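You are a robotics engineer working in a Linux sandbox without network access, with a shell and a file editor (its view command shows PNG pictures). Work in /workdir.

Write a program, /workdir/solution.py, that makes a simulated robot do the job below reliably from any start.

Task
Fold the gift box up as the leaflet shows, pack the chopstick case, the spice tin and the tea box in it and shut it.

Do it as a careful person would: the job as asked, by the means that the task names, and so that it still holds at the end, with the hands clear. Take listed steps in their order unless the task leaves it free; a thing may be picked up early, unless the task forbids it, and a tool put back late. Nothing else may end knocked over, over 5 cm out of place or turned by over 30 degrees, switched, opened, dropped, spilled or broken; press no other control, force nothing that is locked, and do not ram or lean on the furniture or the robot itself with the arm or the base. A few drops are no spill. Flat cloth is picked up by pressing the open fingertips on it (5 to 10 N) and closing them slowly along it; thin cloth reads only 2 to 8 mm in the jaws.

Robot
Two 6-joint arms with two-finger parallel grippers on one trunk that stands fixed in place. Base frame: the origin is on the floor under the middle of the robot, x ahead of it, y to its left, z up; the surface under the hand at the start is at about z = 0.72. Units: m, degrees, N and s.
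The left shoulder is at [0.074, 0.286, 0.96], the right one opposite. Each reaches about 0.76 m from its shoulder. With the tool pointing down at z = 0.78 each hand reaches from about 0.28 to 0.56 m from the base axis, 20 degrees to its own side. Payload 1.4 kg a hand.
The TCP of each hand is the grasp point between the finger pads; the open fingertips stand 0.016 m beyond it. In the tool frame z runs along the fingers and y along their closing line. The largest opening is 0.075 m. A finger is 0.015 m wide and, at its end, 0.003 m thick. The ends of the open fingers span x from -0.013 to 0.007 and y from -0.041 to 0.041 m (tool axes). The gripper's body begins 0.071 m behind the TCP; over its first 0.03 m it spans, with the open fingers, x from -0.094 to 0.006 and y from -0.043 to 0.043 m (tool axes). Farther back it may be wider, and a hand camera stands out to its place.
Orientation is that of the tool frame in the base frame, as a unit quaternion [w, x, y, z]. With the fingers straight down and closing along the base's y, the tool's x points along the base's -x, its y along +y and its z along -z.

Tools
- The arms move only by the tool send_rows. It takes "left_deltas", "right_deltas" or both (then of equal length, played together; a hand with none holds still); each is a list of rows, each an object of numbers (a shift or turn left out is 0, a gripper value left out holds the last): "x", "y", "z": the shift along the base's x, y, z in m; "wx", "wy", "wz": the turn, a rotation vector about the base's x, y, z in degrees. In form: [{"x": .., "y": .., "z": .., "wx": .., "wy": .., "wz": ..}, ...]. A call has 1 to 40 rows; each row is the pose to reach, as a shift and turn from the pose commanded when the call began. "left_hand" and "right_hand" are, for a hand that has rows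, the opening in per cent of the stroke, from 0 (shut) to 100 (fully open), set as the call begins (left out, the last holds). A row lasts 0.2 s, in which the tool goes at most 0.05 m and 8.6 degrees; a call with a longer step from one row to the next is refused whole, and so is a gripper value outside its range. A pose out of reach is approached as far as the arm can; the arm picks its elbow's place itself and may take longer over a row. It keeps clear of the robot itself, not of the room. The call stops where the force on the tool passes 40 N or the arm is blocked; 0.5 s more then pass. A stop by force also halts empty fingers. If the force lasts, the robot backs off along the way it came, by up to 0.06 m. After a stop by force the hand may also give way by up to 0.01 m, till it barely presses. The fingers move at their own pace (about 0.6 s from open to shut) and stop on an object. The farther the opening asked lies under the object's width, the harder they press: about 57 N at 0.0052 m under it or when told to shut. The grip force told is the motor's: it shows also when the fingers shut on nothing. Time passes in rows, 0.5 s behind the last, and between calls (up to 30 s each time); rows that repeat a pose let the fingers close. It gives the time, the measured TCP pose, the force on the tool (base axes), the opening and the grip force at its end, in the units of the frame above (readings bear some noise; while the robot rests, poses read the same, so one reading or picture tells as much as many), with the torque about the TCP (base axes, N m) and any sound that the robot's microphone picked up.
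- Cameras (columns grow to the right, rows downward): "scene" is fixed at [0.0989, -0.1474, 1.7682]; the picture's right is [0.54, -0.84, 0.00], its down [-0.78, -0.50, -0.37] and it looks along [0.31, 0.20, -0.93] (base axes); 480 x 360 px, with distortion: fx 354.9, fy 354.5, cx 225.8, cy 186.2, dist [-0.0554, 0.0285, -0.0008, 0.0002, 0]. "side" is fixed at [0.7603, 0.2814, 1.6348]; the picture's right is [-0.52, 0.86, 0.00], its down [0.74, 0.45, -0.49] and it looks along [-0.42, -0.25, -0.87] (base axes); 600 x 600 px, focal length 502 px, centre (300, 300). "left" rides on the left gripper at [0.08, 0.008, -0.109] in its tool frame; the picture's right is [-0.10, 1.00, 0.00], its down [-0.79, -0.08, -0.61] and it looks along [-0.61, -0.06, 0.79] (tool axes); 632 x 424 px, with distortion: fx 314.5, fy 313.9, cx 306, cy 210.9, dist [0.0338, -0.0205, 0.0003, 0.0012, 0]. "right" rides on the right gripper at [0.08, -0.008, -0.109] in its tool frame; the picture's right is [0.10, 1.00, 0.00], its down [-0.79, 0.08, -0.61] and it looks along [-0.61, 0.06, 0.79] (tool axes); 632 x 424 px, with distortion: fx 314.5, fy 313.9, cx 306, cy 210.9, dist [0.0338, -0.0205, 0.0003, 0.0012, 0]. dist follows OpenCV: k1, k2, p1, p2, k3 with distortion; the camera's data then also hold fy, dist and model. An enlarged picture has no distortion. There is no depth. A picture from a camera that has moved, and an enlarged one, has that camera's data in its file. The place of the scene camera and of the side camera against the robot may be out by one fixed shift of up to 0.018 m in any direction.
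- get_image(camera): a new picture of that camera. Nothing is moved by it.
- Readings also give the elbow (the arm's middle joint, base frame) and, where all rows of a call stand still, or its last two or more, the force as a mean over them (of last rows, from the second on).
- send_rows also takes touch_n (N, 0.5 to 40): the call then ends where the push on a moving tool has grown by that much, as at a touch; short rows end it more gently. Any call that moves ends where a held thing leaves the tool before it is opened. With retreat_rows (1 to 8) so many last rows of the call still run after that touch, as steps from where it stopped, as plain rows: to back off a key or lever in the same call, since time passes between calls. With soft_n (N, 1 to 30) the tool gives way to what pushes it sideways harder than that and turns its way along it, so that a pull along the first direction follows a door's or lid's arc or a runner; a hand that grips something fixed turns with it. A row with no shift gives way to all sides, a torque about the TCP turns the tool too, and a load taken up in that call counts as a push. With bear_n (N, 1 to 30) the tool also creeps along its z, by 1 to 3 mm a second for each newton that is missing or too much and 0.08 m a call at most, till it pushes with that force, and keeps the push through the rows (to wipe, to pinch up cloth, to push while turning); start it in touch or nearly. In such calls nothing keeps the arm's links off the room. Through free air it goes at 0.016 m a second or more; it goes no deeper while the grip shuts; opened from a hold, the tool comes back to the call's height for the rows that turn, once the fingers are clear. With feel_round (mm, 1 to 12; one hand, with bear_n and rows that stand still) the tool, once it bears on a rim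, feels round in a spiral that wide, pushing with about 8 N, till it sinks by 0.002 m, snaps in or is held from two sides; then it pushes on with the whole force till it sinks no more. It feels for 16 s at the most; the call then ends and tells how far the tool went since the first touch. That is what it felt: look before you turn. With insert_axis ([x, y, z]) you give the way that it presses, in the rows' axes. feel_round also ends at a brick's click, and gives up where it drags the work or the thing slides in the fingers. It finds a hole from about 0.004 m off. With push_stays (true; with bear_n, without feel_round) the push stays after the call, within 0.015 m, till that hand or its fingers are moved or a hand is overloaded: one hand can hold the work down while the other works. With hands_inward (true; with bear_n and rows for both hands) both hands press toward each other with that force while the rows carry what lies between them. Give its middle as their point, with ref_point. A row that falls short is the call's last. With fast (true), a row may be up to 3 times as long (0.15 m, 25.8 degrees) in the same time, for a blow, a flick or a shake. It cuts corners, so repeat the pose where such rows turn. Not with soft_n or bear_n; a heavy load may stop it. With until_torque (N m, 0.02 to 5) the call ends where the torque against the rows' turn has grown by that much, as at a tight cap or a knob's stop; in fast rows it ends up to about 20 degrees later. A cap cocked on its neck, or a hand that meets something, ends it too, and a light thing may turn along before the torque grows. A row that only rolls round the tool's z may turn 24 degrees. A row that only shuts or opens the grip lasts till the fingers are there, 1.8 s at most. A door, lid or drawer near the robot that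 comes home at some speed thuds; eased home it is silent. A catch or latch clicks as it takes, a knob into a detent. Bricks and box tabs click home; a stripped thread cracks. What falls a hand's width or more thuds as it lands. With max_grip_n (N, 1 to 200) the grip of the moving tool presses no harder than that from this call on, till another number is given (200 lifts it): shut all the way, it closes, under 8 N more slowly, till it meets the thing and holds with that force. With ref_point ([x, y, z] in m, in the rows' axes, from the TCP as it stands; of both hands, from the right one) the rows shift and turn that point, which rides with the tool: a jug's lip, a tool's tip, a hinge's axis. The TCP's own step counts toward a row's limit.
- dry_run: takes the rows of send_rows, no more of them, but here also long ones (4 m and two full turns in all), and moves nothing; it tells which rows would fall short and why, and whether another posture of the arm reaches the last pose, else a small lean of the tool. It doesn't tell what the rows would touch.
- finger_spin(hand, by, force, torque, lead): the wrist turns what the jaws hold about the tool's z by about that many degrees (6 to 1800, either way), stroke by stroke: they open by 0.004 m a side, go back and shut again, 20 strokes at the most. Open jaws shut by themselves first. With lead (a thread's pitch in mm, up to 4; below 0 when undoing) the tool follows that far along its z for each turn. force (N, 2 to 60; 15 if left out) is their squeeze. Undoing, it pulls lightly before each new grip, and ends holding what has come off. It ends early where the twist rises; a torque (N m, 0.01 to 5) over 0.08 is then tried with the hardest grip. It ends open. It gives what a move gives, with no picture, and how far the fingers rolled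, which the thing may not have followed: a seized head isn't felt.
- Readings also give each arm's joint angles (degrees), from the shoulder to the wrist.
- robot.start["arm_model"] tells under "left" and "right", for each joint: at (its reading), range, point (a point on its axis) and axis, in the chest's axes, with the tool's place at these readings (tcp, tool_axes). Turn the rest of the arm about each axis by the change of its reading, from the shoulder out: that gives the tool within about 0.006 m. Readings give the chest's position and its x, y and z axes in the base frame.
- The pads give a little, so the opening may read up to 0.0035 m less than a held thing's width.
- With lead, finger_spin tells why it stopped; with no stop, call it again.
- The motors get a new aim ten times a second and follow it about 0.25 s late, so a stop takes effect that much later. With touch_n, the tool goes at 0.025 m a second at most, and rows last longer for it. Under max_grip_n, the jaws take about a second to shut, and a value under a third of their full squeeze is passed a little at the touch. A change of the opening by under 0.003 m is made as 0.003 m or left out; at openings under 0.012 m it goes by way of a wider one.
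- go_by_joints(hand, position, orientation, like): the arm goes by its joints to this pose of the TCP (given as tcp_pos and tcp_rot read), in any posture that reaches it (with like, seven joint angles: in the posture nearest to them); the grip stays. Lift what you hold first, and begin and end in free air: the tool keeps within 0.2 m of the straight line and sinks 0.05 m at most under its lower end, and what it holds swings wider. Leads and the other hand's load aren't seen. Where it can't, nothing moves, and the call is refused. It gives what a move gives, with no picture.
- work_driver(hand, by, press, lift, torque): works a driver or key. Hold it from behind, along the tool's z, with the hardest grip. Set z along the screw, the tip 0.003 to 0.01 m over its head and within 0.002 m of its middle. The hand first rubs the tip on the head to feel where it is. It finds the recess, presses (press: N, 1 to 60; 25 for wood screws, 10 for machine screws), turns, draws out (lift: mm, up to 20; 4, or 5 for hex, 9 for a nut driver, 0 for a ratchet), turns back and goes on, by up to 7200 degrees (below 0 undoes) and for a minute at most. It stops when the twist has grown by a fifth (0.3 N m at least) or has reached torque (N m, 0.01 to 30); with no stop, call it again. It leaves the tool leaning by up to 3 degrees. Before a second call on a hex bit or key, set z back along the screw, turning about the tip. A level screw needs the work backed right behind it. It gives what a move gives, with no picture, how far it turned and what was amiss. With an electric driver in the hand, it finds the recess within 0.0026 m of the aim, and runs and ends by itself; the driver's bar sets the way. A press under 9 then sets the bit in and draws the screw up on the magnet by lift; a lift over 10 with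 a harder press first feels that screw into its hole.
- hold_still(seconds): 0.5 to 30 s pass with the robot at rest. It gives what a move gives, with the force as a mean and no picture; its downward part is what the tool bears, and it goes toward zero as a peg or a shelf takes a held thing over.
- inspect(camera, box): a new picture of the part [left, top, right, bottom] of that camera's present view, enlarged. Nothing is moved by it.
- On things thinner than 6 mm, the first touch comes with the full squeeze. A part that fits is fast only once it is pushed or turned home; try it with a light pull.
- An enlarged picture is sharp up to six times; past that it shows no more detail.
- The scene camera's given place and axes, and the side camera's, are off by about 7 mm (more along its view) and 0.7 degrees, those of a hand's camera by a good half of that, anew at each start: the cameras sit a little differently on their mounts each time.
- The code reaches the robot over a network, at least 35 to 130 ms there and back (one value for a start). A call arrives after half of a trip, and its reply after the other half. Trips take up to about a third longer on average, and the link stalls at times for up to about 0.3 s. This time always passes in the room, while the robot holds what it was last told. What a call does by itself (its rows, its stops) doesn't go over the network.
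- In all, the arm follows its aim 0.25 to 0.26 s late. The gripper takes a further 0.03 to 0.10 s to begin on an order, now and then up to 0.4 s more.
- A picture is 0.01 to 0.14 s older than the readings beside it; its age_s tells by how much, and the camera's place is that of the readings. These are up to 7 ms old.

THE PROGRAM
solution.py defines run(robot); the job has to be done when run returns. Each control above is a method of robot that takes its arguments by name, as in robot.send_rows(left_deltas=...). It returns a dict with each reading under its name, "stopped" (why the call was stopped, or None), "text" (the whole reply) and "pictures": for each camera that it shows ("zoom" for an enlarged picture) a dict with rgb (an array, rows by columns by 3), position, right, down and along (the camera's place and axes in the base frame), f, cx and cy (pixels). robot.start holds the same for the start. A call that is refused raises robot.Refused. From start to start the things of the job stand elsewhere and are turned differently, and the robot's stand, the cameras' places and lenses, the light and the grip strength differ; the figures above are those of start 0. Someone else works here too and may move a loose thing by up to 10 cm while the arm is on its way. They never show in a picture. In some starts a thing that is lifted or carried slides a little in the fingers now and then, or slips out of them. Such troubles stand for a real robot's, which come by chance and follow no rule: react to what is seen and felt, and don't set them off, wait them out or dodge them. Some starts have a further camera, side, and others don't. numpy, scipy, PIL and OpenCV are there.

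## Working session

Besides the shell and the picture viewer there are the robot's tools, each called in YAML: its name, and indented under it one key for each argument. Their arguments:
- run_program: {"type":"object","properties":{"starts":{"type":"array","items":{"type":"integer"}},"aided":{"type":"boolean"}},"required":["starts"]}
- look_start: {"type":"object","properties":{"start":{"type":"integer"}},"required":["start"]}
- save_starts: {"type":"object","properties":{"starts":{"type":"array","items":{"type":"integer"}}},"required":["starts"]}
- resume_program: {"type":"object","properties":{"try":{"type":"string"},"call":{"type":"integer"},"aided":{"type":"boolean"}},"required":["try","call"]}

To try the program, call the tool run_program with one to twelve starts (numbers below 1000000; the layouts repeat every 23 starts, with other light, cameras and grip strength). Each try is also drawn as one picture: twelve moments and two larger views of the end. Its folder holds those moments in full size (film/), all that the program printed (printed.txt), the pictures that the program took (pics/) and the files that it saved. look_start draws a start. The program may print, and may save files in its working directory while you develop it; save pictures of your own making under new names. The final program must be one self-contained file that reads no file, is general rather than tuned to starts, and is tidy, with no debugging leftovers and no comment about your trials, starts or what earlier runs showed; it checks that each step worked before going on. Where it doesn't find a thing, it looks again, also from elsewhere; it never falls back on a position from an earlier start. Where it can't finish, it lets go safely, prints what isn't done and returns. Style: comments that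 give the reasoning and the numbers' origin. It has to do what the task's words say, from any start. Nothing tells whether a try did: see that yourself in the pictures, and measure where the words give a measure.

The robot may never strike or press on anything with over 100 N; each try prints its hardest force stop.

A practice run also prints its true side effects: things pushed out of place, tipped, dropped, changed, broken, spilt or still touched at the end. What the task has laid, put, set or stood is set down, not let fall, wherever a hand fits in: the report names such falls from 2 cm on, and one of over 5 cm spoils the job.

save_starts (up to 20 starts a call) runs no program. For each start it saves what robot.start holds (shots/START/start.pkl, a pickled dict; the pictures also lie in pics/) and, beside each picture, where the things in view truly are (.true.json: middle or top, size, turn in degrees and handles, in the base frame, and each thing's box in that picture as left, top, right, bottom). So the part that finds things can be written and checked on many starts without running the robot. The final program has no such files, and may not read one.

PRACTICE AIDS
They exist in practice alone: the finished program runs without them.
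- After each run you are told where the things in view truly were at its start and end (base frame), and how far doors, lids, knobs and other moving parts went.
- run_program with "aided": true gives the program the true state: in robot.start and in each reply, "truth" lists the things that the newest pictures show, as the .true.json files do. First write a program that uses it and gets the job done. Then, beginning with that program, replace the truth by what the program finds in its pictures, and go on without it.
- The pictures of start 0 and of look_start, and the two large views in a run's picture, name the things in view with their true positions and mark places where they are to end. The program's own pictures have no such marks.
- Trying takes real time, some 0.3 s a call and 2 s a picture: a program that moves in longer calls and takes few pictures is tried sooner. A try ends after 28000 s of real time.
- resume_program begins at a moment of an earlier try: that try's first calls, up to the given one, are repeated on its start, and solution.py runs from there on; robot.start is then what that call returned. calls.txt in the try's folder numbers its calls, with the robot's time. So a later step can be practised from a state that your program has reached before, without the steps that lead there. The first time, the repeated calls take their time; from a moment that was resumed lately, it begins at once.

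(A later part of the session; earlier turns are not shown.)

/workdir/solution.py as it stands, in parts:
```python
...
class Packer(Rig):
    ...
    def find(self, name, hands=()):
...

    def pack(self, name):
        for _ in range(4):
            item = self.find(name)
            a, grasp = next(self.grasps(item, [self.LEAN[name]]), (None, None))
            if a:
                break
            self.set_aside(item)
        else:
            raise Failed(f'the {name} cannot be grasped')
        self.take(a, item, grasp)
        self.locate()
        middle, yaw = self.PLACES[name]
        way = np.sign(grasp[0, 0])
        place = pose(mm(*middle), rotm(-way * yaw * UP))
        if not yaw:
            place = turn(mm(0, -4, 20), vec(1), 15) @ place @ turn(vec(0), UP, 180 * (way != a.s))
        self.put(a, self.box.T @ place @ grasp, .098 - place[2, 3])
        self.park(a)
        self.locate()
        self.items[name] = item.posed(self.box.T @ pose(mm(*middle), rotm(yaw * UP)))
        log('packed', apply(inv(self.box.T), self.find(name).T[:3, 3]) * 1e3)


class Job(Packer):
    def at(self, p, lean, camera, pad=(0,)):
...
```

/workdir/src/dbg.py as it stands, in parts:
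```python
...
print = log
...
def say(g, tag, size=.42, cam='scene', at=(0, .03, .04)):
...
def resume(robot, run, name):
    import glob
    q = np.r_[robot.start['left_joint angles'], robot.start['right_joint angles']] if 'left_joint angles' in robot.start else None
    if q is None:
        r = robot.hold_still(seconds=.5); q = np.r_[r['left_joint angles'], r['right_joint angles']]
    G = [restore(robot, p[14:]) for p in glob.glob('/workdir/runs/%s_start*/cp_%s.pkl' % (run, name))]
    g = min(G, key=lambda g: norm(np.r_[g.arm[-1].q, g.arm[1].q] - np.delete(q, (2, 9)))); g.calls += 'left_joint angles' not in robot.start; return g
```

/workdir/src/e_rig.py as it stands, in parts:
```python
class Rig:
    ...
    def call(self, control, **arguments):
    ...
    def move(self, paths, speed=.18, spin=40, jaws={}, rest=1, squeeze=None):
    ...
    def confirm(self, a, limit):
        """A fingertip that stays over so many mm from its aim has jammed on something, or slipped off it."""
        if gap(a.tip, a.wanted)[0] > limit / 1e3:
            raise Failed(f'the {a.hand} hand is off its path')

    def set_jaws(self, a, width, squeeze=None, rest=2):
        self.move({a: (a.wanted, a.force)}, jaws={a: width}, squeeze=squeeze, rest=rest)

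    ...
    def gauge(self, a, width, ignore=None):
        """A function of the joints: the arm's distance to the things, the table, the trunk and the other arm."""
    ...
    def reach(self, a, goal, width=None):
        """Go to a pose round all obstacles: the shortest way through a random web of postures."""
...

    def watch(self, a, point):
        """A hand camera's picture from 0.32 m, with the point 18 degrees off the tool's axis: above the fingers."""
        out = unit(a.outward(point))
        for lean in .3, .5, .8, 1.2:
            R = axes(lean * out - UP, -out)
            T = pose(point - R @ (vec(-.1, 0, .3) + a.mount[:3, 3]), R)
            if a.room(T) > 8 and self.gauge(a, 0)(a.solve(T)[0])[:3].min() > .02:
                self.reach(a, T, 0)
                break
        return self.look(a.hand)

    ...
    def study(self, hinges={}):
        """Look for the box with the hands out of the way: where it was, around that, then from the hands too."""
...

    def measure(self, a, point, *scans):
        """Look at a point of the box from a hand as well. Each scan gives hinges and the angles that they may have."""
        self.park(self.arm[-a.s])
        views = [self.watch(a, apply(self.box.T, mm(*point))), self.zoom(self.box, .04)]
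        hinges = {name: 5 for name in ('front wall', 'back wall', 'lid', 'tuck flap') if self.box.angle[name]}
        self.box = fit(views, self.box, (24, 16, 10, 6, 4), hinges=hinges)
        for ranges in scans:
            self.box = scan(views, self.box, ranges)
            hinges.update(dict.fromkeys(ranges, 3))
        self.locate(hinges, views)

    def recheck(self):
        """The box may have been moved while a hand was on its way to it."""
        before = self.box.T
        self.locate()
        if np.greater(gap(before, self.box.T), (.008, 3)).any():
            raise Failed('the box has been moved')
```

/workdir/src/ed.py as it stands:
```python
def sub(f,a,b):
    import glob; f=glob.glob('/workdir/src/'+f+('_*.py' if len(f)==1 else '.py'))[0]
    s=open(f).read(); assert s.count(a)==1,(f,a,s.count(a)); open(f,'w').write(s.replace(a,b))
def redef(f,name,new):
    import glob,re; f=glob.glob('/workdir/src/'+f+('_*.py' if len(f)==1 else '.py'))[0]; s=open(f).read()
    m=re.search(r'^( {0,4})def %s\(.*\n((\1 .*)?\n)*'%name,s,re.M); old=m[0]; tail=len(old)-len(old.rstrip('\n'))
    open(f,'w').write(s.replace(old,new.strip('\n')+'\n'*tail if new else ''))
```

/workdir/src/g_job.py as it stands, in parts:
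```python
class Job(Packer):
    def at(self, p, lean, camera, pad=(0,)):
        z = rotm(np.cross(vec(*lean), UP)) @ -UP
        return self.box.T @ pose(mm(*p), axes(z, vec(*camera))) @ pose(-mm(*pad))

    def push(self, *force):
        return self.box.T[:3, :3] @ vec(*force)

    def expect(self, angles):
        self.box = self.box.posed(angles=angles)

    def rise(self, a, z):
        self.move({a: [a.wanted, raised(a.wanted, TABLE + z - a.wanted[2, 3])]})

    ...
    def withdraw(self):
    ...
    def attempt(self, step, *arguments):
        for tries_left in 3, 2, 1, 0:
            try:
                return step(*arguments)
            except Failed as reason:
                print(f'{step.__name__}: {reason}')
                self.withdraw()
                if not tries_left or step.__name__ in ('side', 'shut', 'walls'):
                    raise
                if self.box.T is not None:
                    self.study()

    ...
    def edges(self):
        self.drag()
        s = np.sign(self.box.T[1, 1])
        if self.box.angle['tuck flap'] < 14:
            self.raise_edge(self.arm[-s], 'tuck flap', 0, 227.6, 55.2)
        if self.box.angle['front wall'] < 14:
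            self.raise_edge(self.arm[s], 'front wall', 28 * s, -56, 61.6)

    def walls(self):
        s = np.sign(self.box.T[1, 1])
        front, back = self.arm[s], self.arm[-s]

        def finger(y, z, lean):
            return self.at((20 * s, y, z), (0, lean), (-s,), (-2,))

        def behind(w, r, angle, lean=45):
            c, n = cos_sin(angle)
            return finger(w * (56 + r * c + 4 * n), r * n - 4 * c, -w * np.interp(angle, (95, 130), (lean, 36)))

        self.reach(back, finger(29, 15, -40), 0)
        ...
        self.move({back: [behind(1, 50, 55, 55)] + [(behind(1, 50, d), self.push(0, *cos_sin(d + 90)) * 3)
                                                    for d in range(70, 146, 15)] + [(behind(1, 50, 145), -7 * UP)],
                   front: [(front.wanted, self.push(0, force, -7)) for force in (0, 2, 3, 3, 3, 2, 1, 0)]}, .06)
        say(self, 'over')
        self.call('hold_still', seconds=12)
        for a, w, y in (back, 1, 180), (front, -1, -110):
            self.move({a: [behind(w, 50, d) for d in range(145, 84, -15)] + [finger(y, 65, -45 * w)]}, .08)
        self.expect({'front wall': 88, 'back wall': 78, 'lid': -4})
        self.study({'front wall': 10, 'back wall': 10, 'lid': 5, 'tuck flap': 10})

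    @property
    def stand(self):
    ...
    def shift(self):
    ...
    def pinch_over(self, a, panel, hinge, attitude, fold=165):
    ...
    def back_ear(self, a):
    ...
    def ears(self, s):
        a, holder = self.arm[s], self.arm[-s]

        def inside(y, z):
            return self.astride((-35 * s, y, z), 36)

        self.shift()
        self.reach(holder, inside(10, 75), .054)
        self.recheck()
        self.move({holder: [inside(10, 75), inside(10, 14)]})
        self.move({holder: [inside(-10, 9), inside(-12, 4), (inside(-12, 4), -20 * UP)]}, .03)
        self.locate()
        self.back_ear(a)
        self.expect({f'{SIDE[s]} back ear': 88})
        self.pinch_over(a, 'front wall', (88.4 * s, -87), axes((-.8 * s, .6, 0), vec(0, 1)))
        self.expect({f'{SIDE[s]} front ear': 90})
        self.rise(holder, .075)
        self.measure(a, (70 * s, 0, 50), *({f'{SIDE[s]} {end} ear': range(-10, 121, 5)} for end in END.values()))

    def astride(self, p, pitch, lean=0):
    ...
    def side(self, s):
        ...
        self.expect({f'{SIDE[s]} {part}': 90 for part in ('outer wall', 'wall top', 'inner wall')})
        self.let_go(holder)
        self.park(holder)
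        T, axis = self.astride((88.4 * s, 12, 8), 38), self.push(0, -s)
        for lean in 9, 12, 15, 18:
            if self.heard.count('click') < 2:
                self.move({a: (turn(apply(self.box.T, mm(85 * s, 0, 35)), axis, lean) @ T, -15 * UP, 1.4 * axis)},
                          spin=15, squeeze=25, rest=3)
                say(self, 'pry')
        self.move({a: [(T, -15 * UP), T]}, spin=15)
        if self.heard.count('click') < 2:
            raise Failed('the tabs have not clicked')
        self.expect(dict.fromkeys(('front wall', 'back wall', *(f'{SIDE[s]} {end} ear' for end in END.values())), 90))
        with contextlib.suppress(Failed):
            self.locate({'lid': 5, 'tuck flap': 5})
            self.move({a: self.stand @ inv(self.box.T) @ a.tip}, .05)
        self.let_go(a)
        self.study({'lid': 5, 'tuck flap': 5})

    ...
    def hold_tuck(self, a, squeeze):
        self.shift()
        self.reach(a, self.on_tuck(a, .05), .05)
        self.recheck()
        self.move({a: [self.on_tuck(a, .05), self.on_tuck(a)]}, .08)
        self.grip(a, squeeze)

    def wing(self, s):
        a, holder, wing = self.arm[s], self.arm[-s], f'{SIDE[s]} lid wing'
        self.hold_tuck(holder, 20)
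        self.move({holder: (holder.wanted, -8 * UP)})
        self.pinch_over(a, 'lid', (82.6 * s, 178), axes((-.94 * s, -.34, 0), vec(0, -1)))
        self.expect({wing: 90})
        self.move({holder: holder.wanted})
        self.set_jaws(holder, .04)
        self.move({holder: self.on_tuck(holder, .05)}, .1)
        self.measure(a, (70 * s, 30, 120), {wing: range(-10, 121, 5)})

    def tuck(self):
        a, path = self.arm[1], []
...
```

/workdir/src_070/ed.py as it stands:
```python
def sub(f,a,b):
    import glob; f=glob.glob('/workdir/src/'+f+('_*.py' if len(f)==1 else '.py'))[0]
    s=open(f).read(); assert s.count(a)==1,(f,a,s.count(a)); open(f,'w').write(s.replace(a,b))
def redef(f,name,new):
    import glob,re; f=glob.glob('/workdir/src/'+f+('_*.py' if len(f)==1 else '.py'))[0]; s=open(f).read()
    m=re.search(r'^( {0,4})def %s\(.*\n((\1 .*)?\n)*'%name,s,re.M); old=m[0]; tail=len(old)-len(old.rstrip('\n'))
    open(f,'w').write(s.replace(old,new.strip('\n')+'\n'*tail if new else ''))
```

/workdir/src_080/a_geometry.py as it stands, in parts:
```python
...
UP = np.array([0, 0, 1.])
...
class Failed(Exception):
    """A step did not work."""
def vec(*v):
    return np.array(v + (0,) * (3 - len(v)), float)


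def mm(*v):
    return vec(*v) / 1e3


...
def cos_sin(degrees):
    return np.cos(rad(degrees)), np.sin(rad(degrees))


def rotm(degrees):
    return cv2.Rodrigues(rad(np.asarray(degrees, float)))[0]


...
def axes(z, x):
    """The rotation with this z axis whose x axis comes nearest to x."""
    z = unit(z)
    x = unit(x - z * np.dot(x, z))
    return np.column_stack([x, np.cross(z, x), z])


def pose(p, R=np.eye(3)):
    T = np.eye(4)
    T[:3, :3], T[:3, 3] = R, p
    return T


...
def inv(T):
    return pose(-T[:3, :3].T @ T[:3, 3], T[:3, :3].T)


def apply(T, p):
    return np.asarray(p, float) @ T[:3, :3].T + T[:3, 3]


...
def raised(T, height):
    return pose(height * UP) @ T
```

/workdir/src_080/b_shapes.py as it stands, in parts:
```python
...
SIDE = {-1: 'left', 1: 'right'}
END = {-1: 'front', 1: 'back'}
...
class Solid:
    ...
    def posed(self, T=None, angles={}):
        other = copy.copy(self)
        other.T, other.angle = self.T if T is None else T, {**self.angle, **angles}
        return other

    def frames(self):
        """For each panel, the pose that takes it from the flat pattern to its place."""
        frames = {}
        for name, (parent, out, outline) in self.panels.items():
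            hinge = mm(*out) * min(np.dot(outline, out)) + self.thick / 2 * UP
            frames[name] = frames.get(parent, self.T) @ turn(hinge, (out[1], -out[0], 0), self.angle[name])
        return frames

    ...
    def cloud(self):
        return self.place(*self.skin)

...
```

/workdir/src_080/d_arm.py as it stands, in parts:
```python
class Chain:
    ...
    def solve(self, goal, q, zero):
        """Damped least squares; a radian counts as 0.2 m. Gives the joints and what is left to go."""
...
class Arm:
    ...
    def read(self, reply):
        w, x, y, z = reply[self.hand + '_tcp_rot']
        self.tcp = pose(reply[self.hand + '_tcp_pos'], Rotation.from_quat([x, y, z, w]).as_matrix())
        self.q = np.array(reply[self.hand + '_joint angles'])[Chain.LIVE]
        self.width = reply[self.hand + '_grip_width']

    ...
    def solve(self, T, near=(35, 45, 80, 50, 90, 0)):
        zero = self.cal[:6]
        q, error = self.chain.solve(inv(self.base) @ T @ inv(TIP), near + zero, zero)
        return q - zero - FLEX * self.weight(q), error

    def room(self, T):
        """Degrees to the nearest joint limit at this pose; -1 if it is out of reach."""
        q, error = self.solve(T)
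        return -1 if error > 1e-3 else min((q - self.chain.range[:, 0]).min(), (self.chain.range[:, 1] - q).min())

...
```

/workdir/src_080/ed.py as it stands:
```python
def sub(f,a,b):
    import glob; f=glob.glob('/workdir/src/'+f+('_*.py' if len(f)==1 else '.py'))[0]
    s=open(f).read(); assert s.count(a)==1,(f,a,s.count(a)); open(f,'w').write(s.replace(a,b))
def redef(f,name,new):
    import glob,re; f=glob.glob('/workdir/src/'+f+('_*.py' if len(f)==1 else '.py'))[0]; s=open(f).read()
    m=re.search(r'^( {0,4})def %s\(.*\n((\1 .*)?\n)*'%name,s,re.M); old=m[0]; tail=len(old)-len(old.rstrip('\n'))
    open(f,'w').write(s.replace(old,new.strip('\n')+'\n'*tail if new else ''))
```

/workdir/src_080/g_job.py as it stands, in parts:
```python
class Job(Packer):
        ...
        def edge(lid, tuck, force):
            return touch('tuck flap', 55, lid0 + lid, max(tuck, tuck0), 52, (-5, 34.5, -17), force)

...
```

View /workdir/dev/t.png

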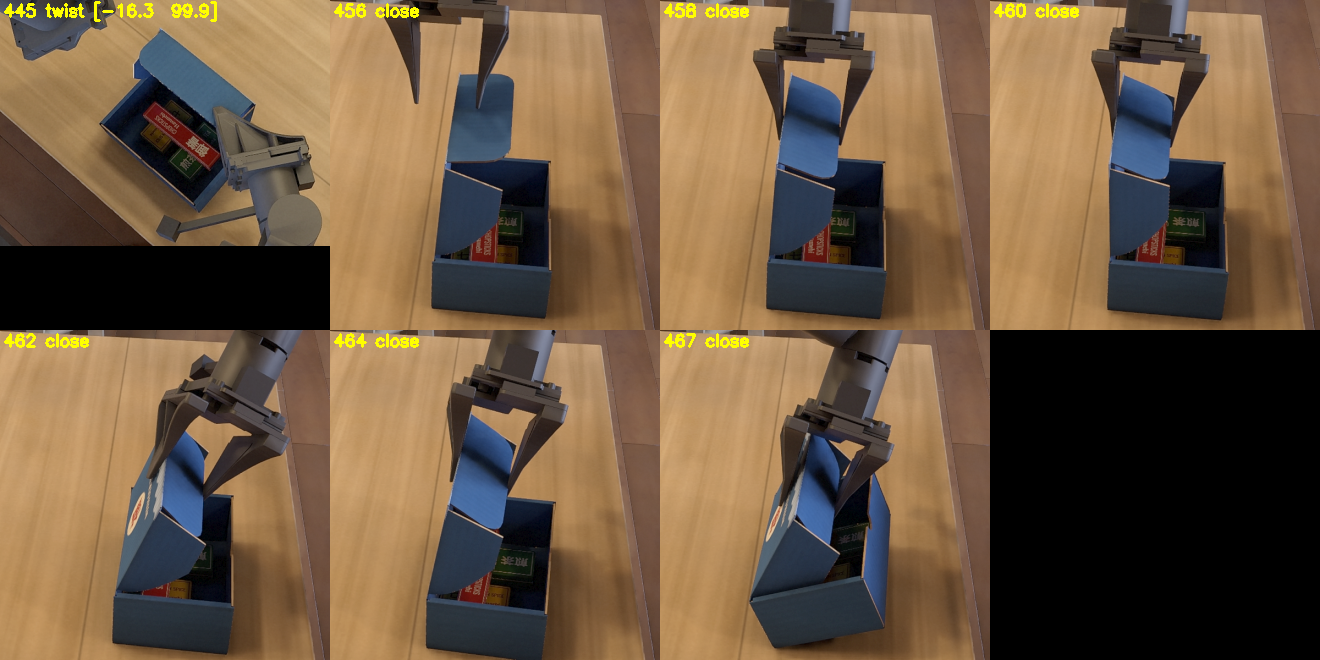

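```bash
cd /workdir
cat > /tmp/e.py <<'E'
exec(open('/workdir/src/ed.py').read())
redef('g','on_tuck','''
    def on_tuck(self, a, back=0, *angles):
        frame = self.box.posed(angles=dict(zip(('lid', 'tuck flap'), angles))).frames()['tuck flap']
        return frame @ pose(mm(48 * a.s, 262, .8), axes((-.8 * a.s, -.6, 0), vec(0, 1))) @ pose(-back * UP)
''')
redef('g','tuck','''
    def tuck(self):
        a = self.arm[1]

        def bend(start, end, rest):
            path, clearance = [], self.gauge(a, 0)
            for lid, tuck in np.linspace(start, end, 18):
                T, (c, n) = self.on_tuck(a, 0, lid, tuck), cos_sin(lid)
                if path and (a.room(T) < 3 or clearance(a.solve(T)[0])[2] < 0):
                    break
                path.append((T, self.push(0, n, -c) * np.interp(lid, (15, 40), (5, 1))))
                reached = lid, tuck
            self.move({a: path}, .06, 25, rest=rest)
            say(self, 'twist %.0f %.0f' % reached, at=(0, 0, .1), size=.34)
            return reached

        self.hold_tuck(a, 45)
        lid, tuck = self.box.angle['lid'], self.box.angle['tuck flap']
        bend(bend((lid, tuck), (lid - 8, 105), 40), (45, 30), 15)
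        self.move({a: self.on_tuck(a, 0, 20, 45)}, .06)
        self.set_jaws(a, .03)
        self.move({a: a.wanted @ pose(-.06 * UP)}, .1)
        self.expect({'lid': 20, 'tuck flap': 45})
        self.measure(a, (0, 0, 150), {'lid': range(-10, 41, 5), 'tuck flap': range(15, 76, 10)})
        if self.box.angle['tuck flap'] < 36:
            raise Failed('the tuck flap has sprung back')
''')
redef('g','shut','''
    def shut(self):
        a = self.arm[1]

        def touch(panel, r, lid, tuck, pitch, pad, force):
            R = rotm(pitch * self.box.T[:3, 0]) @ self.at((0,), (-35,), (1,))[:3, :3]
            p = apply(self.box.posed(angles={'lid': lid, 'tuck flap': tuck}).frames()[panel], mm(0, 227.6 + r))
            return pose(p, R) @ pose(-mm(2, pad)), -force * UP

        def face(lid, tuck, width, force):
            return touch('tuck flap', 36, lid, tuck, max(lid - 33, 0), width / 2 + 1, force)

        def top(lid, pitch, width, force):
            return touch('lid', -35, lid, 0, pitch, -width / 2, force)

        self.shift()
        lid0, tuck0 = self.box.angle['lid'], self.box.angle['tuck flap']
        ridge = min(lid0 + 4, 45)
        self.reach(a, face(lid0, tuck0 - 25, 56, 0)[0], .056)
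        self.recheck()
        for width, path in (
                (56, [face(lid0, tuck0 - 25, 56, 0)]
                 + [face(*m) for m in np.linspace((lid0, tuck0, 56, 0), (ridge, 112, 56, 2), 8)]),
                (47, [face(ridge, 114, 47, 2)]),
                (38, [face(ridge + 2, 116, 38, 2)]),
                (38, [face(lid, 116, 38, 1.5) for lid in np.linspace(ridge + 5, 55, 5)]),
                (38, [face(lid, 116, 38, 1.5) for lid in (60, 67)]),
                (38, [top(70, 20, 38, 2), top(74, 0, 38, 2)]),
                (48, [top(80, 0, 48, 3), top(86, 0, 48, 4), top(92, 0, 48, 6)])):
            self.move({a: path}, .04, 20, jaws={a: width / 1e3}, squeeze=10)
            say(self, 'close', at=(0, 0, .1), cam='side', size=.34)
            self.confirm(a, 16)
        self.call('hold_still', seconds=6)
        self.move({a: [a.wanted, raised(a.wanted, .05)]}, .05)
        self.expect({'lid': 90, 'tuck flap': 90})
        self.measure(a, (0, -20, 60), {'lid': range(-10, 91, 5), 'tuck flap': (30, 60, 90)})
        if self.box.angle['lid'] < 86:
            raise Failed('the lid has not stayed shut')
''')
E
python3 /tmp/e.py;  SHOW=bend,shut src/mk 080_start7/wings; src/f 7; grep twist /tmp/f7/out.txt; SHOW=bend,shut src/mk 080/wings
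```

```text
CHECKPOINT shut 474 t=827 11:42:51 cpu 6 /tmp/f7
#444 twist -16 95 L [-92 -24 292] e[7 3 12] R [49 51 175] e[1 1 1] |
#446 twist -9 87 L [-92 -24 292] e[7 3 12] R [49 37 177] e[1 1 -1] |
```

resume_program:
  try: "080_start7"
  call: 436
  aided: true

```text
start 7: the program ran to its end; ended at 943 s after 55 calls; force stops 0; side effects: none; picture: runs/084_start7/film.png
truly, at the start (base frame, m): gift box middle [0.429, -0.045, 0.721], turned -125.0 degrees; chopstick case middle [0.494, 0.314, 0.728], turned 161.0 degrees; gift box inside top [0.433, -0.047, 0.722], turned -125.0 degrees; spice tin middle [0.351, -0.319, 0.729], turned 116.0 degrees; tea box middle [0.598, -0.392, 0.729], turned 30.0 degrees; gift box front wall middle [0.358, 0.005, 0.721], turned to 0.0 degrees (shut 90.0, open 0.0); gift box right back ear middle [0.434, -0.186, 0.721], turned to 0.0 degrees (shut 90.0, open 0.0); gift box left front ear middle [0.424, 0.097, 0.721], turned to -0.0 degrees (shut 90.0, open 0.0); gift box right inner wall middle [0.321, -0.199, 0.721], turned to 0.0 degrees (shut 90.0, open 0.0); gift box right lid wing middle [0.511, -0.231, 0.721], turned to 0.0 degrees (shut 90.0, open 0.0); gift box right wall top middle [0.34, -0.172, 0.721], turned to 0.0 degrees (shut 90.0, open 0.0); gift box right outer wall middle [0.359, -0.145, 0.721], turned to -0.0 degrees (shut 90.0, open 0.0); gift box right front ear middle [0.294, -0.089, 0.721], turned to -0.0 degrees (shut 90.0, open 0.0); gift box left outer wall middle [0.499, 0.055, 0.721], turned to -0.0 degrees (shut 90.0, open 0.0); gift box left wall top middle [0.518, 0.082, 0.721], turned to 0.0 degrees (shut 90.0, open 0.0); gift box back wall middle [0.501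, -0.095, 0.721], turned to -0.0 degrees (shut 90.0, open 0.0)
truly, at the end (base frame, m): gift box middle [0.41, 0.001, 0.721], turned -86.0 degrees; chopstick case middle [0.421, -0.001, 0.748], turned 94.0 degrees; gift box inside top [0.414, 0.002, 0.722], turned -86.0 degrees; spice tin middle [0.417, 0.03, 0.731], turned -176.0 degrees; tea box middle [0.421, -0.031, 0.731], turned 3.0 degrees
truly, parts that move: gift box front wall turns from 90 (shut) to 0 (open) degrees: 0 at the start, 0 to 90.6 on the way, 89.4 at the end; gift box right back ear turns from 90 (shut) to 0 (open) degrees: 0 at the start, 0 to 0 on the way, 0 at the end; gift box left front ear turns from 90 (shut) to 0 (open) degrees: -0 at the start, -0 to -0 on the way, -0 at the end; gift box right inner wall turns from 90 (shut) to 0 (open) degrees: 0 at the start, 0 to 91.2 on the way, 91.1 at the end; gift box right lid wing turns from 90 (shut) to 0 (open) degrees: 0 at the start, 0 to 95.1 on the way, 95 at the end; gift box right wall top turns from 90 (shut) to 0 (open) degrees: 0 at the start, 0 to 89 on the way, 88.9 at the end; gift box right outer wall turns from 90 (shut) to 0 (open) degrees: -0 at the start, -0 to 89.6 on the way, 89.6 at the end; gift box right front ear turns from 90 (shut) to 0 (open) degrees: -0 at the start, -0 to 89.5 on the way, 89.5 at the end
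```

```bash
cd /workdir && src/l; python3 dev/sheet.py 084 5 280 twist close
```

```text
== 084_start7
#438 locate 130 0.71 err [-0.2 -0.2 -0. ]
#445 twist -16 95 L [-94 -25 292] e[5 2 12] R [48 44 174] e[0 -5 -1] w1 | llw=94 lwt=88 lid=-13 rlw=95 tf=94 | box 404 2 -90
#447 twist -9 87 L [-94 -25 292] e[5 2 12] R [48 32 176] e[0 -5 -2] w1 | llw=94 lwt=88 lid=-6 rlw=95 tf=87 | box 404 2 -90
#454 locate 295 0.85 err [-0.5 -0.4 0.1] fw 90/90 bw 91/91 lid 2/1 tf 65/55
CHECKPOINT tuck 454 t=873 11:44:02
#456 locate 123 0.94 err [-0.3 -0.2 0.1] tf 65/55
#461 shifted right 11 R [26 -39 43] e[0 -3 1] w2
#466 locate 252 0.87 err [-0.4 -0.2 0.3] fw 90 bw 90 lid 1 tf 65
#468 locate 115 0.81 err [-0.6 0.2 0.1] tf 65/55
#470 close R [2 40 154] e[4 -3 -3] w56 | liw=93 llw=94 lwt=87 lid=4 rlw=95 tf=117 | box 414 0 -90
#472 close R [3 33 148] e[5 -6 -8] w47 | llw=94 lwt=87 rlw=95 tf=121 | box 414 0 -90
#474 close R [4 29 148] e[6 -3 -6] w38 | llw=94 lwt=87 lid=6 rlw=95 tf=124 | box 414 0 -90
#476 close R [2 -27 95] e[4 -4 -4] w38 | llw=94 lwt=87 lid=59 rlw=95 tf=118 | box 414 0 -90
#478 close R [3 -33 76] e[5 -5 -5] w38 | llw=94 lwt=87 lid=73 rlw=95 tf=115 | box 414 0 -90
#480 close R [-2 -30 84] e[-1 5 -1] w38 | llw=94 lwt=87 lid=75 rlw=95 tf=102 | box 419 4 -91
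#482 close R [5 -44 62] e[6 -1 1] w48 | llw=94 lwt=87 lid=92 rlw=95 tf=88 | box 410 1 -86
#487 locate 300 0.94 err [-0.1 -0.6 -0. ] fw 89/89 bw 90/91 lid 86/92 tf 91/88
shut: the lid has not stayed shut
[('run', 1513), ('attempt', 1004), ('shut', 1402)] Failed('the lid has not stayed shut')
```

View /workdir/dev/t.png

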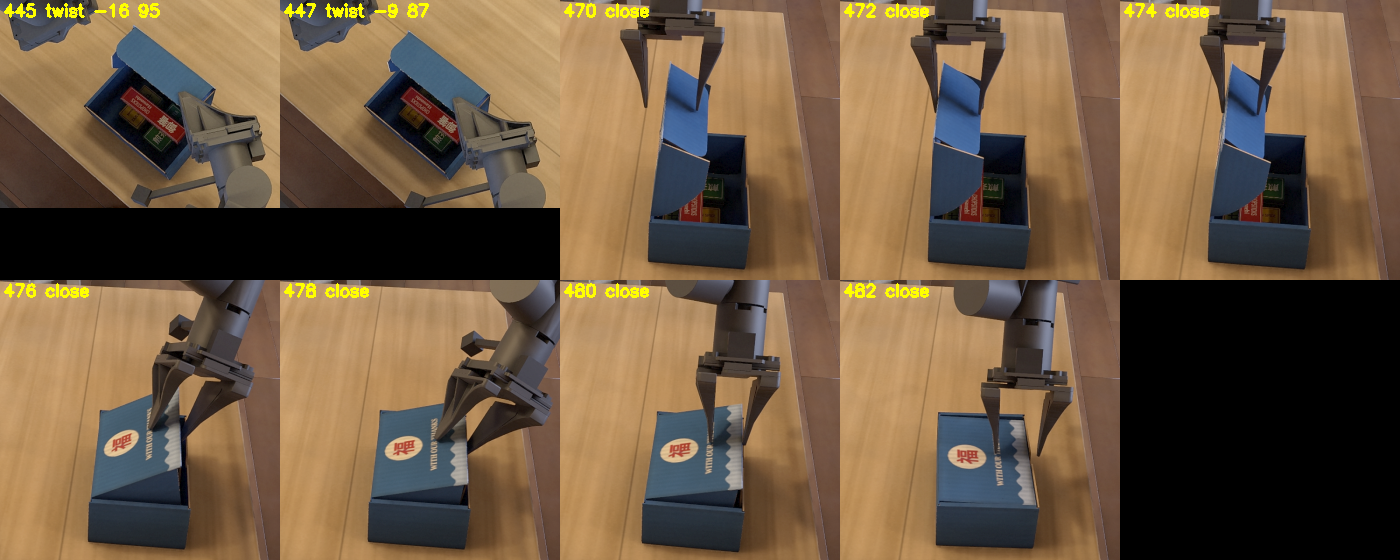

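```bash
cd /workdir
cat > /tmp/e.py <<'E'
exec(open('/workdir/src/ed.py').read())
redef('g','tuck','''
    def tuck(self):
        a = self.arm[1]
        self.hold_tuck(a, 45)
        lid, tuck = self.box.angle['lid'], self.box.angle['tuck flap']
        path = [self.on_tuck(a, 0, *angles) for angles in np.linspace((lid, tuck), (lid - 8, 105), 18)]
        path = [(T, -4 * UP) for T in itertools.takewhile(lambda T: a.room(T) > 3, path)]
        self.move({a: path}, spin=25, rest=40)
        say(self, 'twist %d' % len(path), at=(0, 0, .1), size=.34)
        self.move({a: path[:9:-1] + [self.on_tuck(a, 0, lid, 66)]}, spin=25)
        self.set_jaws(a, .024)
        self.move({a: a.wanted @ pose(-.06 * UP)}, .1)
        self.expect({'tuck flap': 55})
        self.measure(a, (0, 30, 150), {'lid': range(-20, 21, 4), 'tuck flap': range(15, 76, 10)}, lean=.8)
        self.require(40, 'tuck flap')
''')
redef('g','shut','''
    def shut(self):
        a = self.arm[1]

        def touch(panel, r, lid, tuck, pitch, pad, force):
            R = rotm(pitch * self.box.T[:3, 0]) @ self.at((0,), (-35,), (1,))[:3, :3]
            p = apply(self.box.posed(angles={'lid': lid, 'tuck flap': tuck}).frames()[panel], mm(0, 227.6 + r))
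            return pose(p, R) @ pose(-mm(2, pad)), -force * UP

        def face(lid, tuck, width, force):
            return touch('tuck flap', 36, lid, tuck, max(lid - 33, 0), width / 2 + 1, force)

        def top(lid, pitch, width, force):
            return touch('lid', -35, lid, 0, pitch, -width / 2, force)

        def follow(width, *path):
            self.move({a: list(path)}, .04, 20, jaws={a: width / 1e3}, squeeze=10)
            say(self, 'close', at=(0, 0, .1), cam='side', size=.34)
            self.confirm(a, 16)

        if self.box.angle['lid'] < 25:
            self.shift()
        lid, tuck = self.box.angle['lid'], self.box.angle['tuck flap']
        self.reach(a, (face(lid, tuck - 25, 56, 0) if lid < 70 else top(60, 0, 48, 0))[0], .056)
        self.recheck()
        try:
            if lid < 70:
                ridge = min(lid + 4, 45)
                follow(56, *(face(*m) for m in np.linspace((lid, tuck, 56, 0), (ridge, 112, 56, 2), 8)))
                follow(47, face(ridge, 113, 47, 1.5))
                follow(38, *(face(angle, 115, 38, 1.5) for angle in (ridge, ridge + 1, *np.linspace(ridge + 2, 65, 9))))
                follow(38, top(70, 20, 38, 2), top(74, 0, 38, 2))
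            follow(48, top(80, 0, 48, 3), top(86, 0, 48, 4), top(92, 0, 48, 6))
            self.call('hold_still', seconds=10)
            self.move({a: [a.wanted, raised(a.wanted, .05)]}, .05)
            self.expect({'lid': 90, 'tuck flap': 90})
        except Failed as reason:
            print(f'shut: {reason}')
            self.withdraw()
        self.measure(a, (0, -20, 60), {'lid': range(-10, 91, 5), 'tuck flap': (60, 90)}, lean=.8)
        self.require(84, 'lid')
''')
sub('g','''    def rise(self''','''    def require(self, least, *panels):
        for panel in panels:
            if self.box.angle[panel] < least:
                raise Failed(f'the {panel} is folded by only {self.box.angle[panel]:.0f} degrees')

    def rise(self''')
sub('g','''{wing: range(-10, 121, 5)})
''','''{wing: range(-10, 121, 5)})
        self.require(85, wing)
''')
sub('g','''        self.back_ear(a)
        self.expect({f'{SIDE[s]} back ear': 88})
        self.pinch_over(a, 'front wall', (88.4 * s, -87), axes((-.8 * s, .6, 0), vec(0, 1)))
        self.expect({f'{SIDE[s]} front ear': 90})
        self.rise(holder, .075)
        self.measure(a, (70 * s, 0, 50), *({f'{SIDE[s]} {end} ear': range(-10, 121, 5)} for end in END.values()))
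''','''        if self.box.angle[back] < 78:
            self.back_ear(a)
            self.expect({back: 88})
        if self.box.angle[front] < 78:
            self.pinch_over(a, 'front wall', (88.4 * s, -87), axes((-.8 * s, .6, 0), vec(0, 1)))
            self.expect({front: 90})
        self.rise(holder, .075)
        self.measure(a, (70 * s, 0, 50), {front: range(-10, 121, 5)}, {back: range(-10, 121, 5)})
        self.require(78, front, back)
''')
sub('g','''        a, holder = self.arm[s], self.arm[-s]

        def inside(y, z):''','''        a, holder = self.arm[s], self.arm[-s]
        front, back = (f'{SIDE[s]} {end} ear' for end in END.values())

        def inside(y, z):''')
sub('g','''    def walls(self):
''','''    def walls(self):
        if self.box.angle['back wall'] < 45:
            self.edges()
''')
sub('g','''        self.study({'front wall': 10, 'back wall': 10, 'lid': 5, 'tuck flap': 10})
''','''        self.study({'front wall': 10, 'back wall': 10, 'lid': 5, 'tuck flap': 10})
        self.require(65, 'front wall', 'back wall')
''')
sub('g',"step.__name__ in ('side', 'shut', 'walls')","step.__name__ in ('side',)")
sub('g','''                say(self, 'pry')
''','''                say(self, 'pry')
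                self.confirm(a, 25)
''')
sub('e','def watch(self, a, point):','def watch(self, a, point, lean=.3):')
sub('e','''        for lean in .3, .5, .8, 1.2:
            R = axes(lean * out - UP, -out)''','''        for slope in lean, .5, .8, 1.2:
            R = axes(slope * out - UP, -out)''')
sub('e','def measure(self, a, point, *scans):','def measure(self, a, point, *scans, lean=.3):')
sub('e','self.watch(a, apply(self.box.T, mm(*point)))','self.watch(a, apply(self.box.T, mm(*point)), lean)')
sub('f','''            item = self.find(name)
            a, grasp''','''            item = self.find(name)
            if self.in_box(item):
                return
            a, grasp''')
sub('f','''    def pack(self''','''    def in_box(self, item):
        return (abs(apply(inv(self.box.T), item.cloud())) < mm(80, 56, 60)).all()

    def pack(self''')
sub('f','''* 1e3)
'''[:0]+'''self.find(name).T[:3, 3]) * 1e3)
''','''self.find(name).T[:3, 3]) * 1e3)
        if not self.in_box(self.items[name]):
            raise Failed(f'the {name} does not lie inside the box')
''')
E
python3 /tmp/e.py; SHOW=follow src/mk; src/f 4; grep -E "^[a-z_]+:" /tmp/f4/out.txt
```

```text
CHECKPOINT shut 386 t=0 11:48:05 cpu 70 /tmp/f4
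```

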